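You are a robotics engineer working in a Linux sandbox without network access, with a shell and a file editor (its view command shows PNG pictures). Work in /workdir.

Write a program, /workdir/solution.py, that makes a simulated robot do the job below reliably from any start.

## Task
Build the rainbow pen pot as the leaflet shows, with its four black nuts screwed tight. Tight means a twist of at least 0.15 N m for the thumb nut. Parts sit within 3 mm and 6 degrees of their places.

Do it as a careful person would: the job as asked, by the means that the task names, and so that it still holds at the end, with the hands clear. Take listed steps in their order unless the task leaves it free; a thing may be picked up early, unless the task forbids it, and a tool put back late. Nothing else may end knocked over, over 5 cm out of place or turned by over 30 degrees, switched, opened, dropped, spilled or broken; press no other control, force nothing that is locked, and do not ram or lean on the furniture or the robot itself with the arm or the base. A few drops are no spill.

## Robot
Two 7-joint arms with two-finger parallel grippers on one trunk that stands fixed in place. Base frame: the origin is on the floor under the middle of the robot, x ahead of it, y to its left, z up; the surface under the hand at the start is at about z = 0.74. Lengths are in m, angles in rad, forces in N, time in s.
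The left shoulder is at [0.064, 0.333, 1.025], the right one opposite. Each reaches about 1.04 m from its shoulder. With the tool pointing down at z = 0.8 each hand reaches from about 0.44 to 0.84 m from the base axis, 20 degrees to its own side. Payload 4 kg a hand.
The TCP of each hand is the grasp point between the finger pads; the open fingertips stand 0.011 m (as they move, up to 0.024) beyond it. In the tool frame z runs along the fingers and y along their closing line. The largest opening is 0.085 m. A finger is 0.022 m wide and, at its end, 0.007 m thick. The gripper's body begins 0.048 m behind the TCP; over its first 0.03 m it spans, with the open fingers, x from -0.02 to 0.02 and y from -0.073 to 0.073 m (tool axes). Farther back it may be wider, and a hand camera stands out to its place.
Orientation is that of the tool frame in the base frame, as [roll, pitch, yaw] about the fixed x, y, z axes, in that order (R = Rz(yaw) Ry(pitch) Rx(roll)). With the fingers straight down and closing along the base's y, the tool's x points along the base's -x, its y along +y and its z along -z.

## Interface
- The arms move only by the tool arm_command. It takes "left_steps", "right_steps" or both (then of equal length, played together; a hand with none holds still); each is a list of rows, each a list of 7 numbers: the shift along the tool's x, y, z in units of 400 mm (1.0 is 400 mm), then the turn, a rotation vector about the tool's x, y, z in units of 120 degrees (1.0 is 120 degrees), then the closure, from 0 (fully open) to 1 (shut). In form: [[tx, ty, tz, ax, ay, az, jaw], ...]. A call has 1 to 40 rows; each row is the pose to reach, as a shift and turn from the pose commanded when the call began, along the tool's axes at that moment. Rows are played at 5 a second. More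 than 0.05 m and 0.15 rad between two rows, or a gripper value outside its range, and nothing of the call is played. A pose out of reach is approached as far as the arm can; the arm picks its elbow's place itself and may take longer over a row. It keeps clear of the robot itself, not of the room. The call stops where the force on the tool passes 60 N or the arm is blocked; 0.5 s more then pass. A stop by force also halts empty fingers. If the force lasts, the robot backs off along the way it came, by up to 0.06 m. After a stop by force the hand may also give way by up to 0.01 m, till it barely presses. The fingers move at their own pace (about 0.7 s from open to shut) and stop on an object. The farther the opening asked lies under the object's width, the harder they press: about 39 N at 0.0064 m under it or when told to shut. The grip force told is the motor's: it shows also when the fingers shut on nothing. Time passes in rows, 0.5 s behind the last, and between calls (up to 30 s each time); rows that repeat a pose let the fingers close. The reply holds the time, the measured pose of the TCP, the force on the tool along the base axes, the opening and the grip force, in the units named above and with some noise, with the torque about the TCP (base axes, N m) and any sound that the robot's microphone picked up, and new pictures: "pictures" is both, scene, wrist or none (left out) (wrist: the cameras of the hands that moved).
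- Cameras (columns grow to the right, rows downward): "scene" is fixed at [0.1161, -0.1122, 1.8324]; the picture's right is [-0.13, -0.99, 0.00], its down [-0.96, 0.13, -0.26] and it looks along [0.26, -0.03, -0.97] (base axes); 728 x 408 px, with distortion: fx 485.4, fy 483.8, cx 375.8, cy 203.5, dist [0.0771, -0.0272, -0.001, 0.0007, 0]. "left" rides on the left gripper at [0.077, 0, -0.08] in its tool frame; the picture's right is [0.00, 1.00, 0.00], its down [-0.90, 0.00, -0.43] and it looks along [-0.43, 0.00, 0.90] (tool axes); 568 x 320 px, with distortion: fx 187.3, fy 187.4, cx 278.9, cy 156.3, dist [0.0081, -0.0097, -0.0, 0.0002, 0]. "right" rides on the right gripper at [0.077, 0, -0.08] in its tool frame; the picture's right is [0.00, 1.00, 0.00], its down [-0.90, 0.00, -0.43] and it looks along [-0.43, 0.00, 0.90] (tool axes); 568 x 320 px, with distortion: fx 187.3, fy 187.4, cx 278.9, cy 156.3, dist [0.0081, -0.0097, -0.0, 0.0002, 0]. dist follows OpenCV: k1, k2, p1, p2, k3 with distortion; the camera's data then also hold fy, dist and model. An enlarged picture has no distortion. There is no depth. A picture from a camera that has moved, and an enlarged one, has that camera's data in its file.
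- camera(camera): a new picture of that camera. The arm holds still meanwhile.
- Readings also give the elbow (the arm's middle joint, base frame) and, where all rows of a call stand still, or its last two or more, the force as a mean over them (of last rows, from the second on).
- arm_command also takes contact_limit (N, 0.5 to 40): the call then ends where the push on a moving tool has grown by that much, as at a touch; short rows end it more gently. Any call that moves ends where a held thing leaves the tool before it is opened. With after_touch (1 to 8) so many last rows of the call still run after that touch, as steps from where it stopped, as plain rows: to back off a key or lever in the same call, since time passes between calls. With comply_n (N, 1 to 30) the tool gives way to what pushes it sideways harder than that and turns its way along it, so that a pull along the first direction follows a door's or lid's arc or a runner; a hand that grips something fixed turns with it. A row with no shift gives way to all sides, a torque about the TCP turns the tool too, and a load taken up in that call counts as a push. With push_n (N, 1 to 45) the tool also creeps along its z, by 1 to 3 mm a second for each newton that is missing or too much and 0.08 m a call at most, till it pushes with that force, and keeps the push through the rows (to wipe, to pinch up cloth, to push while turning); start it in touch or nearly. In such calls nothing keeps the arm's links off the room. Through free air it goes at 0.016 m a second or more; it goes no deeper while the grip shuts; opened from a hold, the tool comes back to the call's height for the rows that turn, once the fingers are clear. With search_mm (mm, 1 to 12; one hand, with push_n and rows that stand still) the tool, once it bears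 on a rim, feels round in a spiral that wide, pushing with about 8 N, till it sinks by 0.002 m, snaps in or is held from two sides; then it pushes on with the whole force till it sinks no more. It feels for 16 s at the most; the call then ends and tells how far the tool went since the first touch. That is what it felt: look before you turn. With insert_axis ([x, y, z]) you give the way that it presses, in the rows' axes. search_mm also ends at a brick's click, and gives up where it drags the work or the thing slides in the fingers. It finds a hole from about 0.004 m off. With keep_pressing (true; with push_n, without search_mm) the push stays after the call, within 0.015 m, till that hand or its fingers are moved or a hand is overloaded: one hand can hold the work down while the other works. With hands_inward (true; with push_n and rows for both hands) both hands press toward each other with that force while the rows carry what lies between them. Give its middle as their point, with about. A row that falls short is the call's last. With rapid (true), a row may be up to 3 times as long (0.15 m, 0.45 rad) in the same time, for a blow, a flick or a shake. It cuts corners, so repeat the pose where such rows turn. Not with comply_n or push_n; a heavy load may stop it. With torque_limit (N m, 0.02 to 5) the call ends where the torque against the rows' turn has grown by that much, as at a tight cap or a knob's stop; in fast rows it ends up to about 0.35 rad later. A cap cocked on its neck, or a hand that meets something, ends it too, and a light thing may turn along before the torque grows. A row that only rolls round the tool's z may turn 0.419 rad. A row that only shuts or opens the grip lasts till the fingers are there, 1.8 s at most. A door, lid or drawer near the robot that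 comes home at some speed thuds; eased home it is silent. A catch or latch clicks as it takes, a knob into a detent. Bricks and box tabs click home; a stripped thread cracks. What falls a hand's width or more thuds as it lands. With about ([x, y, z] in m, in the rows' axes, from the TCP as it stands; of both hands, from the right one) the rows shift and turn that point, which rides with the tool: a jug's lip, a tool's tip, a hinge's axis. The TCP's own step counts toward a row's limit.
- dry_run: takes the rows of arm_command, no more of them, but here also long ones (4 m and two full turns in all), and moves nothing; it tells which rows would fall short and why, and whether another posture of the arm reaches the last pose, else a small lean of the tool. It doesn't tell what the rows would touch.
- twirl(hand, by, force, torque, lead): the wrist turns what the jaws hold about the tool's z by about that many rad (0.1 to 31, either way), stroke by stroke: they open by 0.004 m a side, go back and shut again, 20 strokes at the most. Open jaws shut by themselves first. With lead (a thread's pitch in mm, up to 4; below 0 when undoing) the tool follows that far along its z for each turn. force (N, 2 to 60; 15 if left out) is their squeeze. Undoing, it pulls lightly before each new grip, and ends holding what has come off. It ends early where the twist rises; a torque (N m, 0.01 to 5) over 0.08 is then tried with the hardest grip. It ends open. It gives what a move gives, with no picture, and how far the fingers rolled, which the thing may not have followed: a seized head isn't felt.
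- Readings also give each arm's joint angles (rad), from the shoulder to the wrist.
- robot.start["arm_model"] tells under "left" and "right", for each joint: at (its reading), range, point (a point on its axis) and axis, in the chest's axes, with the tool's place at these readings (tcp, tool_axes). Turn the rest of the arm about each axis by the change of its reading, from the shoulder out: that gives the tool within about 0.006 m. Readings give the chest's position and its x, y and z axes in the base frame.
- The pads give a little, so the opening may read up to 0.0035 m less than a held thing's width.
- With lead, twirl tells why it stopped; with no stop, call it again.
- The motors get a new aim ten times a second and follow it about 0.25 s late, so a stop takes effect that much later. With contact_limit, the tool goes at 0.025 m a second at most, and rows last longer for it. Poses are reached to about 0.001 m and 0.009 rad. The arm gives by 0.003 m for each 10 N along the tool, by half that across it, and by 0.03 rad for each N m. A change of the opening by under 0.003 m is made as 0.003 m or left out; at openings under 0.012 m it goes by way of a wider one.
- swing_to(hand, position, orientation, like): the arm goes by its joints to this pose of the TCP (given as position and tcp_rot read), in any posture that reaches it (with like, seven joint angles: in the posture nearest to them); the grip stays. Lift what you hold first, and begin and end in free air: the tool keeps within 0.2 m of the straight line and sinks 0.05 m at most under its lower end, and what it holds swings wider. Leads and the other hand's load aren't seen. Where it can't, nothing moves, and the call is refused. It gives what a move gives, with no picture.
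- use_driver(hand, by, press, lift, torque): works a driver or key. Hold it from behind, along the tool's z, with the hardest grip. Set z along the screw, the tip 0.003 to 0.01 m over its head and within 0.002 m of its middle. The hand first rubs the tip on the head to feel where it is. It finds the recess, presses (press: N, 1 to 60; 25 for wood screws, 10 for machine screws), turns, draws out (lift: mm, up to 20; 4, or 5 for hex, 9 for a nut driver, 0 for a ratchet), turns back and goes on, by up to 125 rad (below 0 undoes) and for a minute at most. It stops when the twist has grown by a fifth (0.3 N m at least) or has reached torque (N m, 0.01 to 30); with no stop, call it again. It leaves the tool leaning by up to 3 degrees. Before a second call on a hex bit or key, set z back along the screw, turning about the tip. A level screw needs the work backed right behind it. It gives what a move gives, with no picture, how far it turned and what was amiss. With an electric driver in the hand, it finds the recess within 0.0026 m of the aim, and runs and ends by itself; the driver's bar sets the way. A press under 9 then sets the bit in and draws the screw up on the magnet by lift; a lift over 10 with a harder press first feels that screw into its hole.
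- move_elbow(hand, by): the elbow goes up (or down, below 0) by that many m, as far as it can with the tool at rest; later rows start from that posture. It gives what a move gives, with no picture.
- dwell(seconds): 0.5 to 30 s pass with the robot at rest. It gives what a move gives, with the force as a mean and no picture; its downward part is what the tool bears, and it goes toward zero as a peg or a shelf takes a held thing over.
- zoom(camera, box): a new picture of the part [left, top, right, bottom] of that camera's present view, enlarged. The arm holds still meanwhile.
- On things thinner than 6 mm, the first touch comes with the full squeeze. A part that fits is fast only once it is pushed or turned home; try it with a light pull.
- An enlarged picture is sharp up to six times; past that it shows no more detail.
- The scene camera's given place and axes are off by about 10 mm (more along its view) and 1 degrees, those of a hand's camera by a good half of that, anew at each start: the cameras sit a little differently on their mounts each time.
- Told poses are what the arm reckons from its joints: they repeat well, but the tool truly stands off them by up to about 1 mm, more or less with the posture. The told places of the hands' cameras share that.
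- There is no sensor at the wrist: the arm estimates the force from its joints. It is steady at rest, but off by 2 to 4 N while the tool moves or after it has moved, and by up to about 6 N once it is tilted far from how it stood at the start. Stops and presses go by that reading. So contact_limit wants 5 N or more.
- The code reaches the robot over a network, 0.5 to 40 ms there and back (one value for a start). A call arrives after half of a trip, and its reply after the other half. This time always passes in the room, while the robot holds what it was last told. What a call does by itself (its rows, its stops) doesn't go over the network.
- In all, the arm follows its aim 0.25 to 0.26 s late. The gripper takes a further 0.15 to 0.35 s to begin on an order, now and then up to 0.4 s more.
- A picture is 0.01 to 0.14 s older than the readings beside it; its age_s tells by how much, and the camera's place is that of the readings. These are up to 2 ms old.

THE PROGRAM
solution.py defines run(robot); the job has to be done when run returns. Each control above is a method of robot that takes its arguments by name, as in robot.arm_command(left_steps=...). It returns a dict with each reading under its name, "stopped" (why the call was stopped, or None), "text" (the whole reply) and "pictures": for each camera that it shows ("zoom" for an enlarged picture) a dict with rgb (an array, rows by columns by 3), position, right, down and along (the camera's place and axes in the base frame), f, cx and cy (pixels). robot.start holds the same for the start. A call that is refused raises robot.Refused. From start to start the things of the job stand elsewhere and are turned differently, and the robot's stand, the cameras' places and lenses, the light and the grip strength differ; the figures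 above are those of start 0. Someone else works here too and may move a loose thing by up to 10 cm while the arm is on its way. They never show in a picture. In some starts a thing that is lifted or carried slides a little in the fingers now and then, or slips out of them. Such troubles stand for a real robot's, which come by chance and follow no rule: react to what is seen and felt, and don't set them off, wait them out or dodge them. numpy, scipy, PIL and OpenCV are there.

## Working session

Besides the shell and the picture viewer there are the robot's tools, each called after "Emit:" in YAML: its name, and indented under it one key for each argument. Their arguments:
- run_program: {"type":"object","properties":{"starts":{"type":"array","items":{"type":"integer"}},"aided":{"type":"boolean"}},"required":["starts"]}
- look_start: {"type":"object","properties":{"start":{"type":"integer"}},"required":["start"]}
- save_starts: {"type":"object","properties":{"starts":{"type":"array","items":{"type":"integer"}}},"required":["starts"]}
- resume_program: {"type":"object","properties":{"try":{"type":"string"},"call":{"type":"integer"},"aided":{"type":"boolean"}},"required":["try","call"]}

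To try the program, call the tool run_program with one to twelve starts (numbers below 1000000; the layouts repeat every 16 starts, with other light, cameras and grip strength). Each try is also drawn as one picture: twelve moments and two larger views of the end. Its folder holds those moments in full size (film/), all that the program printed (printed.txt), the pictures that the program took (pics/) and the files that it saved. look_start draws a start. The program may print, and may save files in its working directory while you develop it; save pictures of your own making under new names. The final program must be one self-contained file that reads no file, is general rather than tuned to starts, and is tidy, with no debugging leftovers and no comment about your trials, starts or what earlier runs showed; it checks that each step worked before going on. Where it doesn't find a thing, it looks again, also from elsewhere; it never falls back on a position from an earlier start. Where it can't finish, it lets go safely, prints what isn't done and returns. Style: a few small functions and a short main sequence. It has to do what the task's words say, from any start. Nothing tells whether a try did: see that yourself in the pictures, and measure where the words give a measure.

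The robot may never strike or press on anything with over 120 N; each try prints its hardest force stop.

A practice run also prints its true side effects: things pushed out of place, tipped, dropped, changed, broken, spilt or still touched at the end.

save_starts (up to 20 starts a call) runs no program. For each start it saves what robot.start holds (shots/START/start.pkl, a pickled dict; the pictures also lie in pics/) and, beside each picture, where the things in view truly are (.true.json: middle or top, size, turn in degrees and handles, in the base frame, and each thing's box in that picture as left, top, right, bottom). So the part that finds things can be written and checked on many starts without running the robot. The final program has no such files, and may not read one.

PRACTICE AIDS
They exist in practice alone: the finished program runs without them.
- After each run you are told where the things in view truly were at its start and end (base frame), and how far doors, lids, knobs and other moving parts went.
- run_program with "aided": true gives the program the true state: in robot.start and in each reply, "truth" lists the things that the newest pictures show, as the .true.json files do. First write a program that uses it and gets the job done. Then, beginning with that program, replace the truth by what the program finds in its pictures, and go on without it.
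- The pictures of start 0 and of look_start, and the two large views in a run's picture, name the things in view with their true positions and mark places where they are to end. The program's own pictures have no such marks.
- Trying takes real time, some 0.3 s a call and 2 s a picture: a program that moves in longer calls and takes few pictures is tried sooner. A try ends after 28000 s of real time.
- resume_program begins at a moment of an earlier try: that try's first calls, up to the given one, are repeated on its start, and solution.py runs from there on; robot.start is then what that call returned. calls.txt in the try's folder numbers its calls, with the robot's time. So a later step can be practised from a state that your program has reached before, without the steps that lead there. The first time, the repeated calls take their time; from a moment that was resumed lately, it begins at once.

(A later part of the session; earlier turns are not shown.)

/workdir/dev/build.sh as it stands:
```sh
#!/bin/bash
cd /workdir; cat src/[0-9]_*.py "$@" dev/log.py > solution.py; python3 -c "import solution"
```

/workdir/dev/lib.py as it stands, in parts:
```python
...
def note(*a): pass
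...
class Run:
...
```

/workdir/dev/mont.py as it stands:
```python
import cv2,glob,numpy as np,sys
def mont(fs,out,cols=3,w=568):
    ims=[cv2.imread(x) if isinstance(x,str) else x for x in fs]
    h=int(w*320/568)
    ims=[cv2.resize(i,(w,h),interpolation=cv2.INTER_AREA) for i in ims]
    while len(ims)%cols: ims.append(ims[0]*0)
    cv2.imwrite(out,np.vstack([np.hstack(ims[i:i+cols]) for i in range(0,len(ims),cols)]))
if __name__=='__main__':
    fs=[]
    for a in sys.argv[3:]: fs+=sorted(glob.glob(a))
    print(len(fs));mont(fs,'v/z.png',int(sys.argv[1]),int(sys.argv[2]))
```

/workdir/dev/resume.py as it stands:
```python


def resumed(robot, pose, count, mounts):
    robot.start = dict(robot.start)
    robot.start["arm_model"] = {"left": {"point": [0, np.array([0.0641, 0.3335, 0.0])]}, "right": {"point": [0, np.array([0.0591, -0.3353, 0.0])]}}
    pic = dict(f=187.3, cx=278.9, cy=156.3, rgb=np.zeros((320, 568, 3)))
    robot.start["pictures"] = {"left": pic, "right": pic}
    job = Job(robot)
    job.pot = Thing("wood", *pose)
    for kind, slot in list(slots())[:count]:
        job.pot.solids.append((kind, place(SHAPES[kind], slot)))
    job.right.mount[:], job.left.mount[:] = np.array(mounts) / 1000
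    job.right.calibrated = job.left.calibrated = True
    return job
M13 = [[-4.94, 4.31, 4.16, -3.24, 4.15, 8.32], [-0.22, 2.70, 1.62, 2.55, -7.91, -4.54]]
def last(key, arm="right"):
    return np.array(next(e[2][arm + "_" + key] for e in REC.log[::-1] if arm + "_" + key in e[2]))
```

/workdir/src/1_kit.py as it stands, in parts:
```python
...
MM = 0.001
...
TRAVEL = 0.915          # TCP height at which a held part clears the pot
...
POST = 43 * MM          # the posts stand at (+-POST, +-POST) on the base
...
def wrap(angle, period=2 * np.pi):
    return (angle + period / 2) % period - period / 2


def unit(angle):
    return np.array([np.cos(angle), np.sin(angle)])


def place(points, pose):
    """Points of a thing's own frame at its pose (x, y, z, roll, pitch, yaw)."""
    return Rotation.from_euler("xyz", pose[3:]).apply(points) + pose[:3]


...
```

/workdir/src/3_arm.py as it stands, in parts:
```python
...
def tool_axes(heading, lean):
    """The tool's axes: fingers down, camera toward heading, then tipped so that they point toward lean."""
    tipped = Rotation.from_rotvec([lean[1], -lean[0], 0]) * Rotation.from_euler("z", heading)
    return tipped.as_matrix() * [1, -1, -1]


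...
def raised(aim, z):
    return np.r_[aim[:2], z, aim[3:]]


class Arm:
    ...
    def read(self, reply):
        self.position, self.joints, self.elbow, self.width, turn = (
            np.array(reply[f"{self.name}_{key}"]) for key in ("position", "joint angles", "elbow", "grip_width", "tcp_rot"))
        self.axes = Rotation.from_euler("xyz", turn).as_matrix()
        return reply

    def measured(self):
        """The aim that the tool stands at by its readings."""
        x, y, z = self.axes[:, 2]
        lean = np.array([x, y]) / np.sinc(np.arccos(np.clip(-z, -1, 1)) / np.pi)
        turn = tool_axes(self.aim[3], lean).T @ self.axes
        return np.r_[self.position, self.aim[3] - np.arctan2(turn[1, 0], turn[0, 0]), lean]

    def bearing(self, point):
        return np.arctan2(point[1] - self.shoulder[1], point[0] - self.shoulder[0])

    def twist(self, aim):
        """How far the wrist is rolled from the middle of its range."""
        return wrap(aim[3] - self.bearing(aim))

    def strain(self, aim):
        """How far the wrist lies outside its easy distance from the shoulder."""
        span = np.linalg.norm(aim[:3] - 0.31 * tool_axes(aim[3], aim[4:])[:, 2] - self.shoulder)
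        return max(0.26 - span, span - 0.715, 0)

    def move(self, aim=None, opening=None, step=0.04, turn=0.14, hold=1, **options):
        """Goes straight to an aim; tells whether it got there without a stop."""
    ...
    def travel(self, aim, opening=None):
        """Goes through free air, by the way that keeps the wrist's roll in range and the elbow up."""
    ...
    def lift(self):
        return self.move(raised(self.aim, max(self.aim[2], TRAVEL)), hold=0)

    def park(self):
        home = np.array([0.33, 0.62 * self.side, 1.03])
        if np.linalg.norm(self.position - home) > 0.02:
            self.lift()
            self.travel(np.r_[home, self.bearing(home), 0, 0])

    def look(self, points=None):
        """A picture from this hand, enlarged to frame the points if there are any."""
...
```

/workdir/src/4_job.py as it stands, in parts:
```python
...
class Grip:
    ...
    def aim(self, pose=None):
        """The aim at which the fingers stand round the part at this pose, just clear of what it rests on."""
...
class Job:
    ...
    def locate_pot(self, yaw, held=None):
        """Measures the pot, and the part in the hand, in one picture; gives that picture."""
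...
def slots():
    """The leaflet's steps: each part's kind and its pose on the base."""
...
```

```bash
cd /workdir; cat > dev/n1.py <<'E'
def roll(robot, arm, by, n, hold, **kw):
    rows = [[0, 0, 0, 0, 0, by * k / n / np.radians(120), 1] for k in range(1, n + 1)]
    r = arm.read(robot.arm_command(right_steps=rows + rows[-1:] * hold, **kw))
    arm.aim[3] -= by
    arm.aim = arm.measured()
    return r
def run(robot):
    job = resumed(robot, (0.4525, -0.2268, 3.162), 20, M13)
    arm = job.right
    slot = list(slots())[-1][1]
    c = place(slot[:3], job.pot.pose)
    mid = np.r_[c[:2], 0.8752, arm.bearing(c), 0, 0]
    arm.travel(raised(mid + [0, 0, 0, 2.5, 0, 0], TRAVEL), opening=0.036)
    total = 12
    for stroke in range(6):
        arm.move(opening=0.036)
        arm.move(mid + [0, 0, 0, 2.5, 0, 0], turn=0.4, hold=0)
        arm.move(opening=0)
        if stroke < 4:
            r = roll(robot, arm, 5, 13, 0, push_n=6); total += 5
            note("s", total, last("ft_force"), last("moment"), (arm.measured() - mid)[:4] * 1000, r["text"][:300] if stroke == 0 else "")
            mid[2] -= 5 / 2 / np.pi * MM
            continue
        big = 0
        for k in range(10):
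            r = roll(robot, arm, 0.5, 4, 3, push_n=20, keep_pressing=True); total += 0.5
            note("s", total, last("ft_force"), last("moment"), (arm.measured() - mid)[:4] * 1000, r["text"][:300] if k == 0 else "")
            big += last("moment")[2] > 0.25
            if big: break
        mid[2] -= 5 / 2 / np.pi * MM
        if big: break
    for k in range(3):
        robot.dwell(seconds=1); note("dwell", last("ft_force"), last("moment"))
    arm.move(opening=0.036, hold=3)
    note("open", last("ft_force"), last("moment"))
    arm.lift()
    job.locate_pot(0)
    arm.look()
E
dev/build.sh dev/resume.py dev/n1.py
```

```text
(no output)
```

Emit:
resume_program:
  try: "013_start4"
  call: 531

```text
start 4: the program ran to its end; ended at 911 s after 35 calls; force stops 0; side effects: none; picture: runs/015_start4/film.png
truly, at the start (base frame, m): pot base middle [0.455, -0.23, 0.798], turned -90.0 degrees; drilled stick middle [0.447, -0.583, 0.746], turned -4.0 degrees; drilled stick middle [0.6, 0.032, 0.746], turned 81.0 degrees; drilled stick middle [0.579, -0.357, 0.746], turned 54.0 degrees; drilled stick middle [0.443, 0.039, 0.746], turned -2.0 degrees; drilled stick middle [0.313, -0.382, 0.746], turned -48.0 degrees; drilled stick middle [0.455, -0.399, 0.746], turned 164.0 degrees; barrel bead middle [0.469, 0.157, 0.748], turned 25.0 degrees; barrel bead middle [0.35, -0.149, 0.748], turned 49.0 degrees; barrel bead middle [0.599, 0.125, 0.748], turned 141.0 degrees; barrel bead middle [0.321, 0.097, 0.748], turned 176.0 degrees; drilled stick middle [0.454, -0.114, 0.746], turned -8.0 degrees; drilled stick middle [0.264, -0.024, 0.746], turned -83.0 degrees; drilled stick middle [0.579, -0.101, 0.746], turned -64.0 degrees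; drilled stick middle [0.433, -0.036, 0.746], turned -16.0 degrees; drilled stick middle [0.593, -0.54, 0.746], turned 0.0 degrees
truly, at the end (base frame, m): pot base middle [0.508, -0.204, 0.798], turned -137.0 degrees; drilled stick middle [0.477, -0.234, 0.764], turned -47.0 degrees; drilled stick middle [0.539, -0.174, 0.764], turned -47.0 degrees; drilled stick middle [0.537, -0.235, 0.776], turned 43.0 degrees; drilled stick middle [0.479, -0.173, 0.776], turned 43.0 degrees; drilled stick middle [0.477, -0.234, 0.788], turned -47.0 degrees; drilled stick middle [0.539, -0.175, 0.788], turned 133.0 degrees; barrel bead middle [0.448, -0.202, 0.802], turned -66.0 degrees; barrel bead middle [0.568, -0.206, 0.802], turned 2.0 degrees; barrel bead middle [0.509, -0.144, 0.802], turned 61.0 degrees; drilled stick middle [0.537, -0.235, 0.816], turned 43.0 degrees; drilled stick middle [0.479, -0.173, 0.816], turned -137.0 degrees; drilled stick middle [0.539, -0.174, 0.828], turned -46.0 degrees; drilled stick middle [0.477, -0.233, 0.828], turned -47.0 degrees; drilled stick middle [0.538, -0.235, 0.84], turned 43.0 degrees; drilled stick middle [0.479, -0.173, 0.84], turned -137.0 degrees
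wall 343 cpu 1
```

```bash
cd /workdir; cat runs/015_start4/notes.txt | cut -c1-400 | head -70
```

```text
[6 834s] s 17 [1.6, -2.9, 6.5] [0.03, 0.17, -0.01] [0.3315, -1.5864, -1.3, -2499.704] time: 834.1
left_position: [0.329, 0.62, 1.0291]
left_tcp_rot: [-3.142, 0.004, 0.825]
left_ft_force: [-1.5, 0.7, 0.8]
left_moment: [-0.04, -0.26, 0.11]
left_grip_width: 0.0851
left_grasp_force: 0.0
left_joint angles: [1.859, -0.25, 2.632, 1.663, 0.127, 1.265, -0.079]
left_elbow: [0.1049, 0.4222, 1.4
[10 850s] s 22 [-1.8, -1.4, 5.8] [0.03, 0.17, 0.01] [-0.8685, 2.1136, -2.8042, -2499.7172] 
[14 865s] s 27 [3.4, 1.3, 3.0] [-0.21, -0.02, 0.02] [1.7315, -1.3864, -3.0085, -2502.704] 
[18 881s] s 32 [-1.5, -0.5, 5.2] [-0.12, 0.17, -0.01] [-2.7685, 0.4136, -3.3127, -2497.704] 
[22 891s] s 32.5 [-4.5, -2.6, 19.2] [-0.13, 0.08, 0.01] [0.9315, -0.1864, -2.4169, 1998.2955] time: 891.0
left_position: [0.3287, 0.62, 1.0291]
left_tcp_rot: [-3.142, 0.004, 0.825]
left_ft_force: [-0.3, -0.1, -0.5]
left_mean force: [-0.26, -0.24, -0.35]
left_moment: [0.26, -0.24, 0.2]
left_grip_width: 0.0851
left_grasp_force: 0.0
left_joint angles: [1.855, -0.25, 2.625, 1.663, 0.129, 1.265, 
[23 893s] s 33.0 [-4.7, -2.7, 18.2] [-0.09, 0.2, -0.01] [0.2315, -0.5864, -2.9169, 1500.2983] 
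[24 895s] s 33.5 [-5.5, -1.9, 19.5] [-0.14, 0.21, 0.13] [0.3315, -0.3864, -3.2169, 999.2944] 
[25 897s] s 34.0 [-4.2, 1.7, 19.8] [0.39, 0.04, 0.0] [1.6315, 4.3136, -3.5169, 507.3121] 
[26 899s] s 34.5 [2.7, 4.4, 20.3] [0.3, -0.4, 0.3] [7.2315, 4.4136, -3.4169, 11.4178] 
[27 900s] dwell [2.6, 4.4, 20.3] [0.3, -0.38, 0.22]
[28 902s] dwell [2.5, 4.3, 20.0] [0.29, -0.38, 0.17]
[29 903s] dwell [2.4, 4.5, 20.4] [0.25, -0.36, 0.12]
[30 905s] open [1.9, 5.7, 15.1] [0.33, -0.44, -0.05]
[34 910s] pot [-0.6184, 0.8095, 19.7231] [0.2, nan, nan, nan, nan, nan, nan, nan, nan, 0.0, 0.0, 0.0, 0.0, 0.0, 0.0, nan, nan, nan, nan, 0.0, 0.0, 0.0, 0.0, 0.0, 0.0, nan, nan, 0.0, 0.1]
```

```bash
cd /workdir; cat dev/e4.py | head -50; for d in runs/00[5-8]*; do echo == $d; grep -i -A2 -E "twirl|rolled|twist" $d/printed.txt | cut -c1-300 | head -24; done; python3 - <<'E'
import json,glob
for s in range(16):
    seen={}
    for f in glob.glob(f'/workdir/shots/{s}/pics/*.true.json')+glob.glob(f'/workdir/shots/{s}/*.true.json'):
        t=json.load(open(f)); t=t if isinstance(t,list) else t.get('things',t)
        for o in t:
            n=o.get('name',o.get('what'))
            if 'stick' not in n and 'bead' not in n: seen[n]={k:v for k,v in o.items() if k in('middle','turn','turned','turn_deg','top')}
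    print(s,seen)
E
```

```text
def brief(r,h='left'):
    print('  >>',' | '.join(l for l in r['text'].split('\n') if not l.startswith(('right_' if h=='left' else 'left_','chest')) and 'elbow' not in l))
def run(robot):
    L,Rr=Arm(robot,'left'),Arm(robot,'right')
    N=np.array([0.5478,-0.1486,0.766])
    B=np.array([0.4187,-0.1033,0]);by=0.2277;Rz=Rot.from_euler('z',by).as_matrix()
    P=B+Rz@[-0.043,-0.043,0]
    y=1.2
    L.verbose=False
    L.go(N+[0,0,0.15],down(y),jaw=0.45);L.go(N,hold=1);L.shot('pre');brief(L.go(jaw=1.0,hold=1))
    L.zoom('held',L.p-[0,0,0.015],6)
    L.go(N+[0,0,0.15])
    L.go(P+[0,0,0.90],down(y),hold=1)
    Rr.view(P+[0,0,0.87],down(rad(90),-1.0),0.2)
    Rr.zoom('side',P+[0,0,0.875],6)
    L.shot('above');L.zoom('above',L.p-[0,0,0.02],5)
    L.verbose=True
    L.go(P+[0,0,0.886],hold=1)
    brief(L.go(P+[0,0,0.86],contact_limit=5,step=0.002))
    Rr.zoom('side',P+[0,0,0.865],6)
    for k in range(3):
        r=L.read(robot.twirl(hand='left',by=20.0,lead=1.0,torque=0.2));brief(r);L.sync()
        Rr.zoom('side',P+[0,0,0.865],6)
    L.jaw=0.5
    L.go(L.p+[0,0,0.06]);L.shot('after')
    dump()
== runs/005_start15
== runs/006_start15
  >> time: 77.2 | left_position: [0.3853, -0.1529, 0.8758] | left_tcp_rot: [-3.14, 0.0, 2.066] | left_ft_force: [-0.5, 0.0, 0.2] | left_mean force: [-0.66, -0.19, 0.13] | left_moment: [0.25, -0.31, 0.13] | left_grip_width: 0.0388 | left_grasp_force: 0.0 | left_joint angles: [0.604, 0.941, -0.826, 1.
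  >> time: 137.3 | left_position: [0.3852, -0.1531, 0.8746] | left_tcp_rot: [3.132, -0.003, 2.062] | left_ft_force: [0.6, -0.2, 0.7] | left_mean force: [0.49, -0.35, 0.56] | left_moment: [0.21, 0.02, 0.06] | left_grip_width: 0.0388 | left_grasp_force: 0.0 | left_joint angles: [0.599, 0.956, -0.86, 1
  >> time: 197.3 | left_position: [0.3859, -0.1517, 0.8733] | left_tcp_rot: [3.136, -0.01, 2.054] | left_ft_force: [-0.5, 0.3, 0.3] | left_mean force: [-0.38, 0.43, 0.34] | left_moment: [0.21, -0.16, 0.14] | left_grip_width: 0.0388 | left_grasp_force: 0.1 | left_joint angles: [0.592, 0.965, -0.873, 
l t 198.2 to [ 0.3859 -0.1517  0.9333] e [-0.1 -0.6  0.6] [-1  0  0] w 0.0428 F [-0.7 -0.2 -1.2] 
== runs/007_start15
== runs/008_start15
0 {'pot base': {}}
1 {'pot base': {}}
2 {'pot base': {}}
3 {'pot base': {}}
4 {'pot base': {}}
5 {'pot base': {}}
6 {'pot base': {}}
7 {'pot base': {}}
8 {'pot base': {}}
9 {'pot base': {}}
10 {'pot base': {}}
11 {'pot base': {}}
12 {'pot base': {}}
13 {'pot base': {}}
14 {'pot base': {}}
15 {'pot base': {}}
```

```bash
cd /workdir; grep ">>" runs/006_start15/printed.txt | sed -E 's/left_(position|tcp_rot|ft_force|mean force|joint angles|grip_width|grasp_force)[^|]*\|//g' | cut -c1-500; grep -h ">>" runs/00[78]*/printed.txt | sed -E 's/left_(position|tcp_rot|ft_force|mean force|joint angles|grip_width|grasp_force)[^|]*\|//g' | cut -c1-400 | head; python3 - <<'E'
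import json,glob
for s in range(16):
    for f in glob.glob(f'/workdir/shots/{s}/pics/*.true.json')+glob.glob(f'/workdir/shots/{s}/*.true.json'):
        t=json.load(open(f)); t=t if isinstance(t,list) else t.get('things',t)
        b=[o for o in t if 'base' in str(o)]
        if b: print(s,{k:v for k,v in b[0].items() if 'box' not in k and 'size' not in k});break
E
python3 - <<'E'
import sys; sys.path.insert(0,'/workdir/dev')
from lib import *
r=Run('015_start4')
for i,e in enumerate(r.log[19:31]): print(i+19,e[0],e[2].get('stopped'),[l for l in e[2].get('text','').split('\n') if not l.startswith(('left','right','chest','time'))])
E
```

```text
  >> time: 5.4 |     left_moment: [0.2, 0.12, 0.01] |    left joints allow a turn about the tool's z of: [2.094, -4.538]
  >> time: 14.8 |    left_moment: [0.01, -0.17, 0.1] |    left joints allow a turn about the tool's z of: [2.618, -4.538] | stopped in row 8 (left hand): the force on the tool changed by as much as was asked; the commanded pose now lies on the row's line, as far along as the tool got
  >> time: 77.2 |     left_moment: [0.25, -0.31, 0.13] |    fingers rolled: 14.835 | strokes: 6
  >> time: 137.3 |     left_moment: [0.21, 0.02, 0.06] |    fingers rolled: 12.566 | strokes: 5
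  >> time: 197.3 |     left_moment: [0.21, -0.16, 0.14] |    fingers rolled: 12.566 | strokes: 5
0 {'name': 'pot base', 'centre': [0.315, -0.173, 0.798], 'yaw': -155.0, 'tilt': 0, 'foot_top_z': [0.74, 0.857]}
1 {'name': 'pot base', 'centre': [0.54, -0.242, 0.798], 'yaw': -7.0, 'tilt': 0, 'foot_top_z': [0.74, 0.857]}
2 {'name': 'pot base', 'centre': [0.359, -0.22, 0.798], 'yaw': -118.0, 'tilt': 0, 'foot_top_z': [0.74, 0.857]}
3 {'name': 'pot base', 'centre': [0.388, -0.176, 0.798], 'yaw': 89.0, 'tilt': 0, 'foot_top_z': [0.74, 0.857]}
4 {'name': 'pot base', 'centre': [0.455, -0.23, 0.798], 'yaw': -90.0, 'tilt': 0, 'foot_top_z': [0.74, 0.857]}
5 {'name': 'pot base', 'centre': [0.351, -0.155, 0.798], 'yaw': -177.0, 'tilt': 0, 'foot_top_z': [0.74, 0.857]}
6 {'name': 'pot base', 'centre': [0.365, -0.12, 0.798], 'yaw': 140.0, 'tilt': 0, 'foot_top_z': [0.74, 0.857]}
7 {'name': 'pot base', 'centre': [0.619, -0.26, 0.798], 'yaw': -90.0, 'tilt': 0, 'foot_top_z': [0.74, 0.857]}
8 {'name': 'pot base', 'centre': [0.487, -0.163, 0.798], 'yaw': -16.0, 'tilt': 0, 'foot_top_z': [0.74, 0.857]}
9 {'name': 'pot base', 'centre': [0.466, -0.193, 0.798], 'yaw': -89.0, 'tilt': 0, 'foot_top_z': [0.74, 0.857]}
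10 {'name': 'pot base', 'centre': [0.432, -0.236, 0.798], 'yaw': -92.0, 'tilt': 0, 'foot_top_z': [0.74, 0.857]}
11 {'name': 'pot base', 'centre': [0.335, -0.087, 0.798], 'yaw': 1.0, 'tilt': 0, 'foot_top_z': [0.74, 0.857]}
12 {'name': 'pot base', 'centre': [0.499, -0.231, 0.798], 'yaw': -93.0, 'tilt': 0, 'foot_top_z': [0.74, 0.857]}
13 {'name': 'pot base', 'centre': [0.518, -0.227, 0.798], 'yaw': -91.0, 'tilt': 0, 'foot_top_z': [0.74, 0.857]}
14 {'name': 'pot base', 'centre': [0.53, -0.13, 0.798], 'yaw': -144.0, 'tilt': 0, 'foot_top_z': [0.74, 0.857]}
15 {'name': 'pot base', 'centre': [0.418, -0.104, 0.798], 'yaw': -167.0, 'tilt': 0, 'foot_top_z': [0.74, 0.857]}
19 arm_command None ['']
20 arm_command None ['']
21 arm_command None ['']
22 arm_command None ['']
23 arm_command None ['']
24 arm_command None ['']
25 arm_command None ['']
26 arm_command None ['']
27 dwell None []
28 dwell None []
29 dwell None []
30 arm_command None ['']
```

```bash
cd /workdir; cat > dev/n2.py <<'E'
def extra(r): return [l for l in r["text"].split("\n") if l and not l.startswith(("left_", "right_", "chest", "time"))]
def turn_pot(job, yaw):
    arm = job.right
    by = wrap(yaw - job.pot.pose[5])
    options = []
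    for x in (POST, -POST):
        for flip in (0, np.pi):
            a = np.r_[place(np.array([x, 0, 0]), job.pot.pose)[:2], 0.8595, job.pot.pose[5] + np.pi / 2 + flip, 0, 0]
            b = np.r_[place(np.array([x, 0, 0]), job.pot.pose + [0, 0, 0, 0, 0, by])[:2], 0.8595, a[3] + by, 0, 0]
            options.append((abs(arm.twist(a) + by / 2), a, b))
    _, a, b = min(options, key=lambda o: o[0])
    arm.travel(raised(a, TRAVEL), opening=0.03)
    b[3] += arm.aim[3] - a[3]; a[3] = arm.aim[3]
    arm.move(a, contact_limit=8); arm.move(opening=0)
    note("turn grip", arm.width, by)
    ok = arm.move(b, step=0.01, turn=0.08)
    note("turned", ok, last("ft_force"), (arm.measured() - b) * 1000)
    arm.move(opening=0.03); arm.lift()
    job.pot.pose[5] += by
    job.locate_pot(0)
def steady(job, side):
    arm = job.left
    heading = -np.pi / 2
    lean = 1.35 * unit(heading)
    along = tool_axes(heading, lean)[:, 2]
    nut = np.r_[job.pot.pose[:2] + Rotation.from_euler("z", wrap(job.pot.pose[5], np.pi / 2)).apply([POST, POST, 0])[:2], 0.863]
    aim = np.r_[nut - along * 11 * MM, heading, lean]
    back = aim - np.r_[along * 0.12, 0, 0, 0]
    ok = arm.travel(back, opening=0.05)
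    note("back", ok, (arm.measured() - back) * 1000, arm.joints, arm.elbow)
    arm.look()
    ok = arm.move(aim - np.r_[along * 0.04, 0, 0, 0], hold=0)
    ok = arm.move(aim, contact_limit=10)
    note("at", ok, (arm.measured() - aim) * 1000, arm.joints, arm.elbow, last("ft_force", "left"))
    arm.move(opening=0)
    note("held", arm.width, last("ft_force", "left"))
    return back
def tighten(job, corner):
    arm, robot = job.right, job.robot
    c = job.pot.pose[:2] + Rotation.from_euler("z", wrap(job.pot.pose[5], np.pi / 2)).apply(corner)[:2]
    mid = np.r_[c, 0.875, arm.bearing(c), 0, 0]
    ok = arm.travel(raised(mid, TRAVEL), opening=0.036)
    ok2 = arm.move(mid, contact_limit=8)
    note("nut", ok, ok2, (arm.measured() - mid) * 1000)
    for k in range(4):
        r = arm.read(robot.twirl(hand="right", by=12.5, lead=1.0, torque=0.25))
        arm.aim = arm.measured()
        note("twirl", extra(r), r["stopped"], (arm.measured() - mid) * 1000, last("moment"), last("ft_force"), last("ft_force", "left"), arm.width)
        job.left.look()
        if r["fingers rolled"] < 12 if "fingers rolled" in r else r["stopped"]: break
    arm.move(opening=0.036); arm.lift()
def run(robot):
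    job = resumed(robot, (0.4525, -0.2268, 3.162), 20, M13)
    job.locate_pot(0)
    job.right.travel(np.r_[job.pot.pose[:2] + [0.043, -0.043], TRAVEL, 0, 0, 0])
    back = steady(job, 1)
    tighten(job, [POST, -POST, 0])
    job.left.move(opening=0.05); job.left.move(back)
    job.locate_pot(0)
    turn_pot(job, job.pot.pose[5] + 3.1)
E
dev/build.sh dev/resume.py dev/n2.py
```

```text
(no output)
```

Emit:
resume_program:
  try: "013_start4"
  call: 531

```text
start 4: the program ran to its end; ended at 1002 s after 33 calls; force stops 0; side effects: none; picture: runs/016_start4/film.png
truly, at the start (base frame, m): pot base middle [0.455, -0.23, 0.798], turned -90.0 degrees; drilled stick middle [0.447, -0.583, 0.746], turned -4.0 degrees; drilled stick middle [0.6, 0.032, 0.746], turned 81.0 degrees; drilled stick middle [0.579, -0.357, 0.746], turned 54.0 degrees; drilled stick middle [0.443, 0.039, 0.746], turned -2.0 degrees; drilled stick middle [0.313, -0.382, 0.746], turned -48.0 degrees; drilled stick middle [0.455, -0.399, 0.746], turned 164.0 degrees; barrel bead middle [0.469, 0.157, 0.748], turned 25.0 degrees; barrel bead middle [0.35, -0.149, 0.748], turned 49.0 degrees; barrel bead middle [0.599, 0.125, 0.748], turned 141.0 degrees; barrel bead middle [0.321, 0.097, 0.748], turned 176.0 degrees; drilled stick middle [0.454, -0.114, 0.746], turned -8.0 degrees; drilled stick middle [0.264, -0.024, 0.746], turned -83.0 degrees; drilled stick middle [0.579, -0.101, 0.746], turned -64.0 degrees; drilled stick middle [0.433, -0.036, 0.746], turned -16.0 degrees; drilled stick middle [0.593, -0.54, 0.746], turned 0.0 degrees
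truly, at the end (base frame, m): pot base middle [0.451, -0.228, 0.798], turned 88.0 degrees; drilled stick middle [0.452, -0.185, 0.764], turned 178.0 degrees; drilled stick middle [0.45, -0.271, 0.764], turned 178.0 degrees; drilled stick middle [0.408, -0.227, 0.776], turned -92.0 degrees; drilled stick middle [0.494, -0.23, 0.776], turned -92.0 degrees; drilled stick middle [0.452, -0.186, 0.788], turned 178.0 degrees; drilled stick middle [0.45, -0.272, 0.788], turned -2.0 degrees; barrel bead middle [0.495, -0.187, 0.802], turned 159.0 degrees; barrel bead middle [0.408, -0.27, 0.802], turned -133.0 degrees; barrel bead middle [0.409, -0.184, 0.802], turned -155.0 degrees; barrel bead middle [0.493, -0.273, 0.802], turned -74.0 degrees; drilled stick middle [0.409, -0.227, 0.816], turned -91.0 degrees; drilled stick middle [0.494, -0.23, 0.816], turned 89.0 degrees; drilled stick middle [0.451, -0.271, 0.828], turned 179.0 degrees; drilled stick middle [0.452, -0.185, 0.828], turned 179.0 degrees; drilled stick middle [0.408, -0.226, 0.84], turned -91.0 degrees
wall 787 cpu 3
```

```bash
cd /workdir; cat runs/016_start4/notes.txt | cut -c1-500 | head -70
```

```text
[2 817s] pot [-0.4402, -0.3532, -0.4995] [1.0, nan, nan, nan, nan, nan, nan, nan, nan, 0.0, 0.0, 0.9, 1.0, 0.7, 0.9, nan, nan, nan, nan, 1.0, 0.0, 0.9, 0.9, 1.0, 1.0, 0.9, 0.7, 0.8, 0.9]
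[6 830s] back True [0.2047, 0.086, -0.8899, -4.1654, -1.731, 3.983] [3.044, -1.018, 2.796, 1.874, -1.511, 1.049, 2.855] [0.4169, 0.3471, 1.2482]
[9 834s] at True [0.4047, -0.2272, -0.8091, -1.7597, 0.8915, 3.9875] [3.053, -1.265, 2.361, 1.738, -1.548, 0.593, 2.939] [0.46, 0.3491, 1.1548] [-0.8, -0.6, -1.9]
[10 835s] held 0.0255 [-0.4, -0.7, -2.0]
[12 839s] nut True True [-0.5073, 0.0887, -0.4, 3.9782, 2.0672, -0.2789]
[13 889s] twirl ['fingers rolled: 12.497', 'strokes: 5'] None [1.7927, -0.3113, -1.6, -3080.0108, 12.3756, 4.2874] [-0.15, 0.16, -0.04] [0.9, 1.0, 1.5] [-0.3, -0.8, -2.5] 0.0384
[15 949s] twirl ['fingers rolled: 12.497', 'strokes: 5'] None [1.5927, -0.2113, -2.8, -3023.1059, 18.2369, -5.9675] [0.08, 0.02, -0.04] [0.2, -0.4, 0.0] [-1.3, 0.0, -2.1] 0.038
[17 972s] STOP <module>/run/run/tighten the twist at the wrist rose to the torque asked for
[17 972s] twirl ['fingers rolled: 0.925', 'strokes: 3', 'stopped: the twist at the wrist rose to the torque asked for'] the twist at the wrist rose to the torque asked for [0.9927, -0.4113, -2.4, -915.9396, 19.65, -6.9786] [-0.04, 0.15, 0.02] [0.8, 0.5, 1.1] [-3.6, 0.1, -2.1] 0.038
[24 979s] pot [-0.211, -0.3502, 7.7371] [1.0, nan, nan, nan, nan, nan, nan, nan, nan, 0.0, 0.0, 1.0, 0.9, 0.7, 0.9, nan, nan, nan, nan, 1.0, 0.0, 0.9, 0.9, 1.0, 1.0, nan, nan, 0.9, 0.9]
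[27 987s] turn grip 0.0179 3.1
[29 996s] turned True [1.9, -1.1, 1.4] [-0.4531, -0.9964, -0.3, 0.7675, -0.6202, -1.9916]
[33 1002s] pot [-2.2022, -0.5815, -12.513] [1.0, nan, nan, nan, nan, nan, nan, nan, nan, 0.0, 0.3, 0.9, 0.8, 0.9, 0.7, nan, nan, nan, nan, 0.0, 1.0, 0.9, 1.0, 1.0, 1.0, 0.7, 1.0, nan, 0.8]
```

View /workdir/runs/016_start4/film.png

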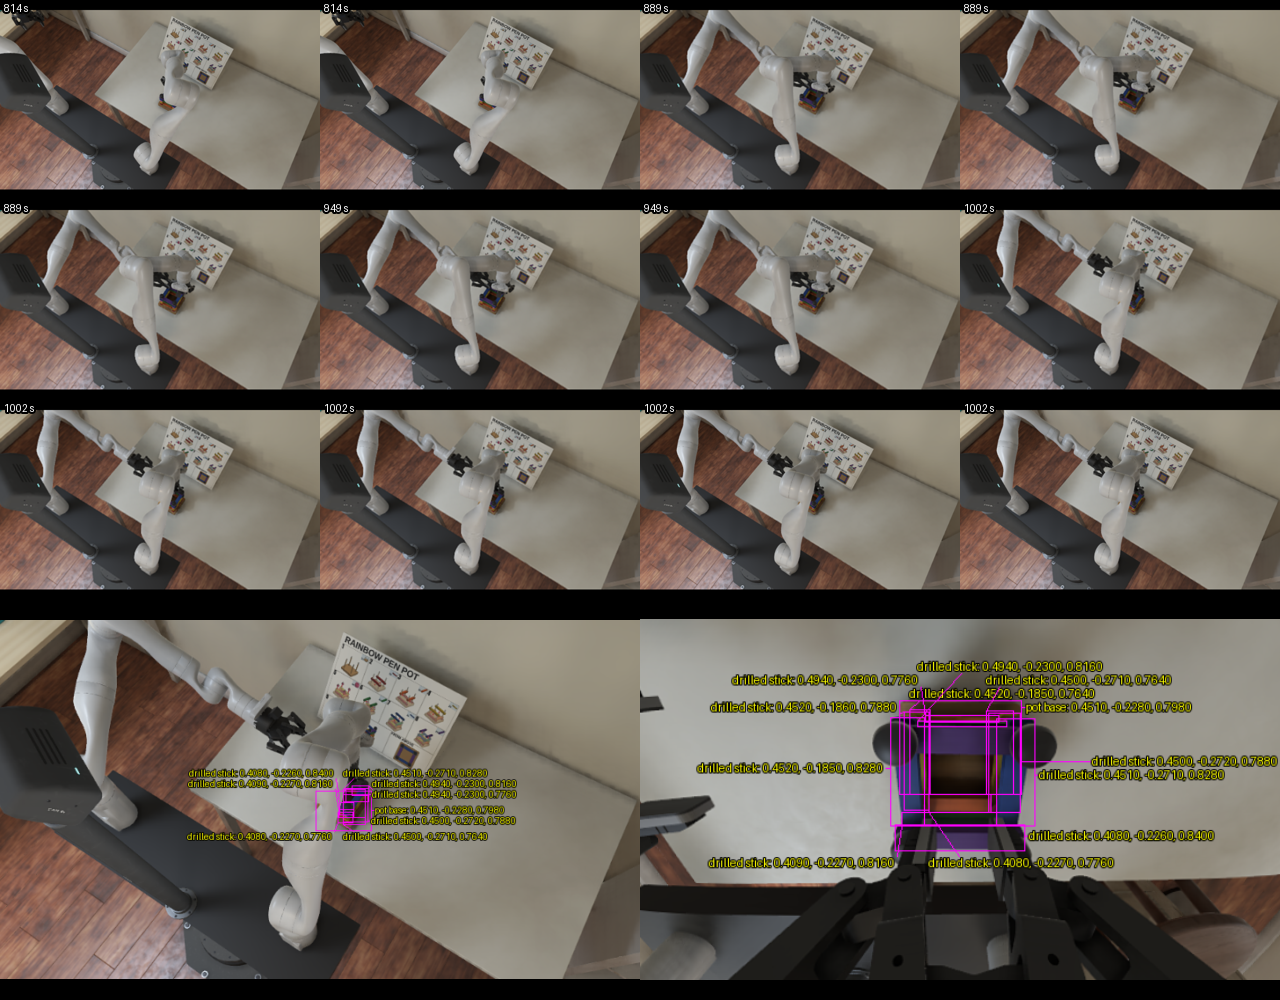

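```bash
cd /workdir; ls runs/016_start4/pics; cat dev/mont.py; python3 - <<'E'
import sys; sys.path.insert(0,'/workdir/dev')
from lib import *
r=Run('016_start4')
for i in (3,4,5,6,8,9,11,12,13,15,17,19,20,21,22):
    e=r.log[i]; d=e[2]
    if 'time' in d: print(i,e[0],d['time'],d.get('left_joint angles'),d.get('right_joint angles'),d.get('right_position'))
print({k:v for k,v in r.log[17][2].items() if not k.startswith(('left','right','text'))})
r=Run('013_start4'); print(r.log[0][2]['arm_model']['left'])
E
```

```text
585_zoom.json
585_zoom.png
590_left.json
590_left.png
598_left.json
598_left.png
601_left.json
601_left.png
603_left.json
603_left.png
609_zoom.json
609_zoom.png
619_zoom.json
619_zoom.png
import cv2,glob,numpy as np,sys
def mont(fs,out,cols=3,w=568):
    ims=[cv2.imread(x) if isinstance(x,str) else x for x in fs]
    h=int(w*320/568)
    ims=[cv2.resize(i,(w,h),interpolation=cv2.INTER_AREA) for i in ims]
    while len(ims)%cols: ims.append(ims[0]*0)
    cv2.imwrite(out,np.vstack([np.hstack(ims[i:i+cols]) for i in range(0,len(ims),cols)]))
if __name__=='__main__':
    fs=[]
    for a in sys.argv[3:]: fs+=sorted(glob.glob(a))
    print(len(fs));mont(fs,'v/z.png',int(sys.argv[1]),int(sys.argv[2]))
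3 arm_command 819.1 [1.861, -0.25, 2.632, 1.663, 0.126, 1.265, -0.079] [-0.318, 0.548, -0.677, 1.71, 0.391, 1.028, -0.497] [0.4956, -0.2703, 0.915]
4 arm_command 823.8 [2.239, -1.016, 1.941, 2.049, -0.162, 0.543, 1.07] [-0.316, 0.546, -0.677, 1.71, 0.391, 1.028, -0.497] [0.4954, -0.27, 0.9152]
5 arm_command 825.9 [2.571, -1.599, 1.801, 1.888, 0.19, 0.234, 1.538] [-0.316, 0.546, -0.675, 1.71, 0.391, 1.028, -0.497] [0.4954, -0.27, 0.9152]
6 move_elbow 830.5 [3.044, -1.018, 2.796, 1.874, -1.511, 1.049, 2.855] [-0.316, 0.548, -0.675, 1.71, 0.391, 1.028, -0.497] [0.4954, -0.27, 0.9151]
8 arm_command 831.5 [3.037, -1.173, 2.494, 1.794, -1.543, 0.74, 2.906] [-0.316, 0.546, -0.675, 1.71, 0.391, 1.028, -0.497] [0.4954, -0.2699, 0.9151]
9 arm_command 833.8 [3.053, -1.265, 2.361, 1.738, -1.548, 0.593, 2.939] [-0.316, 0.546, -0.675, 1.71, 0.391, 1.028, -0.497] [0.4954, -0.2699, 0.9151]
11 arm_command 836.9 [3.053, -1.265, 2.363, 1.738, -1.55, 0.593, 2.939] [-0.339, 0.555, -0.712, 1.714, 0.414, 1.025, -0.372] [0.4965, -0.2692, 0.9148]
12 arm_command 839.3 [3.053, -1.265, 2.361, 1.738, -1.55, 0.593, 2.939] [-0.325, 0.618, -0.696, 1.773, 0.483, 0.927, -0.426] [0.4954, -0.2692, 0.8746]
13 twirl 889.4 [3.053, -1.267, 2.36, 1.738, -1.546, 0.592, 2.939] [0.651, 0.595, 0.775, 1.817, -0.518, 0.93, -2.576] [0.4977, -0.2696, 0.8734]
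15 twirl 948.7 [3.051, -1.267, 2.358, 1.738, -1.546, 0.588, 2.939] [0.703, 0.618, 0.85, 1.824, -0.562, 0.941, -2.482] [0.4975, -0.2695, 0.8722]
17 twirl 971.6 [3.051, -1.269, 2.358, 1.738, -1.545, 0.588, 2.937] [0.333, 0.508, 0.274, 1.813, -0.168, 0.826, -0.747] [0.4969, -0.2697, 0.8726]
19 arm_command 973.1 [3.049, -1.269, 2.358, 1.738, -1.545, 0.588, 2.939] [0.333, 0.508, 0.274, 1.813, -0.168, 0.826, -0.747] [0.4969, -0.2697, 0.8726]
20 arm_command 974.1 [3.049, -1.269, 2.356, 1.738, -1.545, 0.588, 2.939] [0.347, 0.442, 0.29, 1.756, -0.14, 0.944, -0.77] [0.4968, -0.2695, 0.9148]
21 arm_command 975.6 [3.049, -1.269, 2.356, 1.738, -1.545, 0.588, 2.939] [0.347, 0.443, 0.29, 1.756, -0.141, 0.946, -0.77] [0.4968, -0.2695, 0.9148]
22 arm_command 976.9 [2.676, -1.312, 2.145, 1.89, -1.077, 0.454, 2.66] [0.347, 0.443, 0.29, 1.756, -0.141, 0.946, -0.77] [0.4969, -0.2693, 0.9148]
{'stopped': 'the twist at the wrist rose to the torque asked for', 'time': 971.6, 'chest position': [0.0001, -0.0, 1.0248], 'chest axes': [[1.0, 0.0, 0.0], [0.0, 1.0, 0.0], [0.0, 0.0, 1.0]], 'fingers rolled': 0.925, 'strokes': 3, 'pictures': {}}
{'at': [0.85678, 0.41644, 0.00035, 1.29119, 0.00035, 1.43449, 2.28551], 'range': [[-3.05433, 3.05433], [-2.19911, 2.19911], [-3.05433, 3.05433], [0.03491, 2.53073], [-3.05433, 3.05433], [-2.04204, 2.04204], [-3.05433, 3.05433]], 'point': [[0.06, 0.33, -0.1284], [0.0641, 0.3335, 0.0], [0.1246, 0.2734, 0.1924], [0.1755, 0.2049, 0.3848], [0.3059, 0.0447, 0.3564], [0.3746, -0.0347, 0.3419], [0.3744, -0.0347, 0.1745]], 'axis': [[0.0, 0.0, -1.0], [0.7558, 0.6548, 0.0], [0.2649, -0.3057, 0.9145], [0.7556, 0.655, 0.0001], [0.6489, -0.7485, -0.1363], [0.7556, 0.655, 0.0005], [0.0, 0.0007, -1.0]], 'slides': [False, False, False, False, False, False, False], 'tcp': [0.3744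, -0.0346, 0.0324], 'tool_axes': [[-1.0, 0.0006, 0.0], [0.0006, 1.0, 0.0007], [0.0, 0.0007, -1.0]]}
```

```bash
cd /workdir; python3 - <<'E'
import sys; sys.path.insert(0,'/workdir/dev')
from lib import *
r=Run('013_start4')
for arm in ('left','right'):
    prev=None;n=0
    for i,e in enumerate(r.log):
        d=e[2]
        if arm+'_position' not in d: continue
        q=np.array(d[arm+'_joint angles']);p=np.array(d[arm+'_position'])
        if prev is None or abs(q-prev)[[0,2,4]].max()>(0.7 if arm=='left' else 1.3):
            n+=1
            if n<34: print(arm[0],i,e[0][:6],e[3].split('/')[-3:-1],p.round(2),q.round(2),np.round(d[arm+'_elbow'],2))
            prev=q
    Q=np.array([e[2][arm+'_joint angles'] for e in r.log if arm+'_position' in e[2]]);print(Q.min(0),Q.max(0))
E
```

```text
l 0 start [] [ 0.37 -0.03  1.06] [0.86 0.42 0.   1.29 0.   1.44 2.29] [0.18 0.2  1.41]
l 8 arm_co ['sweep', 'travel'] [0.45 0.2  1.03] [ 1.04  0.35  1.    1.63 -0.3   1.32 -1.16] [0.14 0.2  1.42]
l 14 arm_co ['park', 'travel'] [0.33 0.62 1.03] [-0.    0.36  1.14  1.67 -0.33  1.33  0.38] [0.21 0.34 1.42]
l 173 arm_co ['sweep', 'travel'] [ 0.36 -0.1   1.03] [ 1.15  0.54  0.34  1.2  -0.17  1.43  0.74] [0.15 0.13 1.38]
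l 183 arm_co ['park', 'travel'] [0.33 0.62 1.03] [ 1.38 -0.49  1.79  1.68  0.49  1.37 -0.48] [0.04 0.52 1.4 ]
l 205 arm_co ['approach', 'travel'] [0.6  0.13 0.91] [ 2.98 -0.97  2.02  1.23  0.85  1.42 -0.49] [0.4  0.37 1.27]
l 217 arm_co ['park', 'travel'] [0.33 0.62 1.03] [ 1.44 -0.95  1.26  1.67  0.9   1.76 -0.95] [0.02 0.67 1.28]
l 218 move_e ['use', 'park'] [0.33 0.62 1.03] [ 1.67 -0.29  2.37  1.67  0.2   1.27 -0.16] [0.09 0.44 1.43]
l 224 arm_co ['sweep', 'travel'] [0.52 0.06 1.03] [ 3.06 -0.93  1.64  1.19  0.95  1.74  0.43] [0.39 0.34 1.28]
l 228 move_e ['survey', 'sweep'] [0.52 0.28 1.03] [ 2.79 -0.43  2.51  1.45  0.26  1.34  1.28] [0.23 0.37 1.41]
l 233 arm_co ['sweep', 'travel'] [0.52 0.06 1.03] [ 3.06 -0.93  1.65  1.2   0.94  1.73 -2.71] [0.39 0.35 1.28]
l 237 arm_co ['park', 'travel'] [0.33 0.62 1.03] [ 1.58 -1.18  1.    1.67  1.07  2.05 -1.17] [0.07 0.72 1.19]
l 238 move_e ['use', 'park'] [0.33 0.62 1.03] [ 1.6  -0.3   2.25  1.67  0.25  1.29 -0.22] [0.08 0.45 1.43]
l 464 arm_co ['sweep', 'travel'] [0.44 0.04 1.03] [ 3.06 -0.8   1.68  1.4   0.8   1.61  0.06] [0.36 0.34 1.32]
l 477 arm_co ['park', 'travel'] [0.33 0.62 1.03] [ 1.58 -1.18  1.    1.67  1.07  2.05 -1.18] [0.07 0.72 1.19]
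l 478 move_e ['use', 'park'] [0.33 0.62 1.03] [ 1.87 -0.25  2.64  1.66  0.12  1.26 -0.08] [0.11 0.42 1.43]
[-0.002 -1.185  0.     1.187 -0.541  1.15  -2.843] [3.063 0.782 2.641 1.756 1.136 2.053 2.286]
r 0 start [] [ 0.48 -0.57  1.01] [-0.17  0.47  0.55  1.42 -0.25  1.32 -2.41] [ 0.25 -0.37  1.4 ]
r 25 arm_co ['sweep', 'travel'] [0.45 0.05 1.03] [ 0.4   0.7  -0.79  1.09  0.48  1.52  0.48] [ 0.31 -0.23  1.35]
r 31 arm_co ['sweep', 'travel'] [ 0.45 -0.55  1.03] [-1.05  0.48 -0.85  1.46  0.36  1.37  1.76] [ 0.15 -0.5   1.4 ]
r 48 arm_co ['approach', 'travel'] [0.6  0.03 0.92] [ 0.39  1.02 -0.68  0.77  0.58  1.49  0.58] [ 0.39 -0.2   1.25]
r 169 arm_co ['park', 'travel'] [ 0.33 -0.62  1.03] [-1.18  0.27 -0.47  1.63  0.12  1.27 -0.11] [ 0.1  -0.43  1.43]
r 191 arm_co ['sweep', 'travel'] [ 0.36 -0.03  1.03] [ 0.21  0.41 -0.84  1.54  0.31  1.33 -2.66] [ 0.22 -0.3   1.41]
r 204 arm_co ['park', 'travel'] [ 0.33 -0.62  1.03] [-0.26  0.26  0.73  1.67 -0.18  1.28  0.21] [ 0.17 -0.36  1.43]
r 272 arm_co ['approach', 'travel'] [ 0.26 -0.02  0.92] [ 1.16  0.3   0.24  1.97 -0.09  0.88  0.83] [ 0.12 -0.22  1.43]
r 374 arm_co ['add', 'screw'] [ 0.41 -0.27  0.88] [-0.52  0.54 -0.96  2.03  0.6   0.87  1.41] [ 0.24 -0.44  1.39]
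r 498 arm_co ['approach', 'travel'] [ 0.36 -0.65  0.91] [-0.46  0.48  0.51  1.74 -0.28  0.99  0.26] [ 0.23 -0.42  1.4 ]
r 510 arm_co ['add', 'screw'] [ 0.5  -0.27  0.88] [-0.51  0.78 -1.07  1.76  0.78  1.09  1.32] [ 0.31 -0.48  1.33]
[-1.187  0.047 -1.717  0.37  -0.869  0.159 -2.656] [1.197 1.192 1.004 2.463 1.166 1.841 2.449]
```

```bash
cd /workdir; cat > dev/p1.py <<'E'
POTS = [(.315,-.173),(.54,-.242),(.335,-.087),(.619,-.26),(.53,-.13),(.418,-.104),(.359,-.22)]
def swing(arm, like):
    try:
        t = last("position", arm.name)
        r = arm.read(arm.robot.swing_to(hand=arm.name, position=arm.aim[:3].tolist(), orientation=Rotation.from_matrix(tool_axes(arm.aim[3], arm.aim[4:])).as_euler("xyz").tolist(), like=like))
        note("swung", arm.joints, arm.elbow, (arm.measured() - arm.aim) * 1000, [l for l in r["text"].split("\n") if l and not l.startswith(("left_", "right_", "chest", "time"))])
    except arm.robot.Refused as e:
        note("refused", e)
def run(robot):
    job = Job(robot); L = job.left
    job.right.park()
    for k in range(2):
        L.move([0.36, -0.1, 1.03, -1.57, 0, 0]); note("a", L.joints)
        L.move([0.33, 0.62, 1.03, 0.82, 0, 0]); note("park", L.joints, L.elbow)
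    L.move([0.55, 0.13, 1.0, -0.4, 0, 0]); note("out", L.joints, L.elbow)
    L.read(robot.move_elbow(hand="left", by=0.3)); note("elbow", L.joints, L.elbow)
    swing(L, [-L.bearing(L.aim), 0.4, 0, 1.6, 0, 1.2, 0])
    home = np.r_[0.465, 0.46, 1.0, 0.3, 0, 0]
    for x, y in POTS:
        L.move(home); note("home", L.joints, L.elbow)
        L.read(robot.move_elbow(hand="left", by=0.3))
        if abs(L.joints[2]) > 1: swing(L, [-L.bearing(L.aim), 0.4, 0, 1.6, 0, 1.2, 0])
        heading = -np.pi / 2
        lean = 1.3 * unit(heading); along = tool_axes(heading, lean)[:, 2]
        aim = np.r_[np.array([x + (0.043 if x < 0.45 else -0.043), y + 0.043, 0.9]) - along * 11 * MM, heading, lean]
        back = aim - np.r_[along * 0.1, 0, 0, 0]
        ok = L.move(back); note("back", x, y, ok, round(L.strain(back), 3), L.joints, L.elbow)
        ok = L.move(aim); note("  at", ok, (L.measured() - aim) * 1000, L.joints, L.elbow)
        L.move(back)
E
dev/build.sh dev/resume.py dev/p1.py
```

```text
(no output)
```

Emit:
run_program:
  starts: [7]
  aided: true

```text
start 7: the program ran to its end; ended at 133 s after 57 calls; force stops 0; side effects: none; picture: runs/017_start7/film.png
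truly, at the start (base frame, m): pot base middle [0.619, -0.26, 0.798], turned -90.0 degrees; drilled stick middle [0.468, -0.49, 0.746], turned 111.0 degrees; drilled stick middle [0.761, 0.166, 0.746], turned -162.0 degrees; drilled stick middle [0.607, -0.392, 0.746], turned 166.0 degrees; drilled stick middle [0.442, -0.218, 0.746], turned -93.0 degrees; drilled stick middle [0.592, -0.6, 0.746], turned -15.0 degrees; drilled stick middle [0.454, -0.371, 0.746], turned -3.0 degrees; barrel bead middle [0.477, 0.07, 0.748], turned -23.0 degrees; barrel bead middle [0.716, -0.173, 0.748], turned -35.0 degrees; barrel bead middle [0.658, -0.09, 0.748], turned -75.0 degrees; barrel bead middle [0.568, 0.052, 0.748], turned 138.0 degrees; drilled stick middle [0.715, -0.014, 0.746], turned -49.0 degrees; drilled stick middle [0.401, 0.061, 0.746], turned 112.0 degrees; drilled stick middle [0.555, -0.133, 0.746], turned 16.0 degrees; drilled stick middle [0.557, -0.006, 0.746], turned 11.0 degrees; drilled stick middle [0.715, -0.421, 0.746], turned 74.0 degrees
truly, at the end (base frame, m): pot base middle [0.619, -0.26, 0.798], turned -90.0 degrees; drilled stick middle [0.468, -0.49, 0.746], turned 111.0 degrees; drilled stick middle [0.761, 0.166, 0.746], turned -162.0 degrees; drilled stick middle [0.607, -0.392, 0.746], turned 166.0 degrees; drilled stick middle [0.442, -0.218, 0.746], turned -93.0 degrees; drilled stick middle [0.592, -0.6, 0.746], turned -15.0 degrees; drilled stick middle [0.454, -0.371, 0.746], turned -3.0 degrees; barrel bead middle [0.477, 0.07, 0.748], turned -23.0 degrees; barrel bead middle [0.716, -0.173, 0.748], turned -35.0 degrees; barrel bead middle [0.658, -0.09, 0.748], turned -75.0 degrees; barrel bead middle [0.568, 0.052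, 0.748], turned 138.0 degrees; drilled stick middle [0.715, -0.014, 0.746], turned -49.0 degrees; drilled stick middle [0.401, 0.061, 0.746], turned 112.0 degrees; drilled stick middle [0.555, -0.133, 0.746], turned 16.0 degrees; drilled stick middle [0.557, -0.006, 0.746], turned 11.0 degrees; drilled stick middle [0.715, -0.421, 0.746], turned 74.0 degrees
wall 80 cpu 1
```

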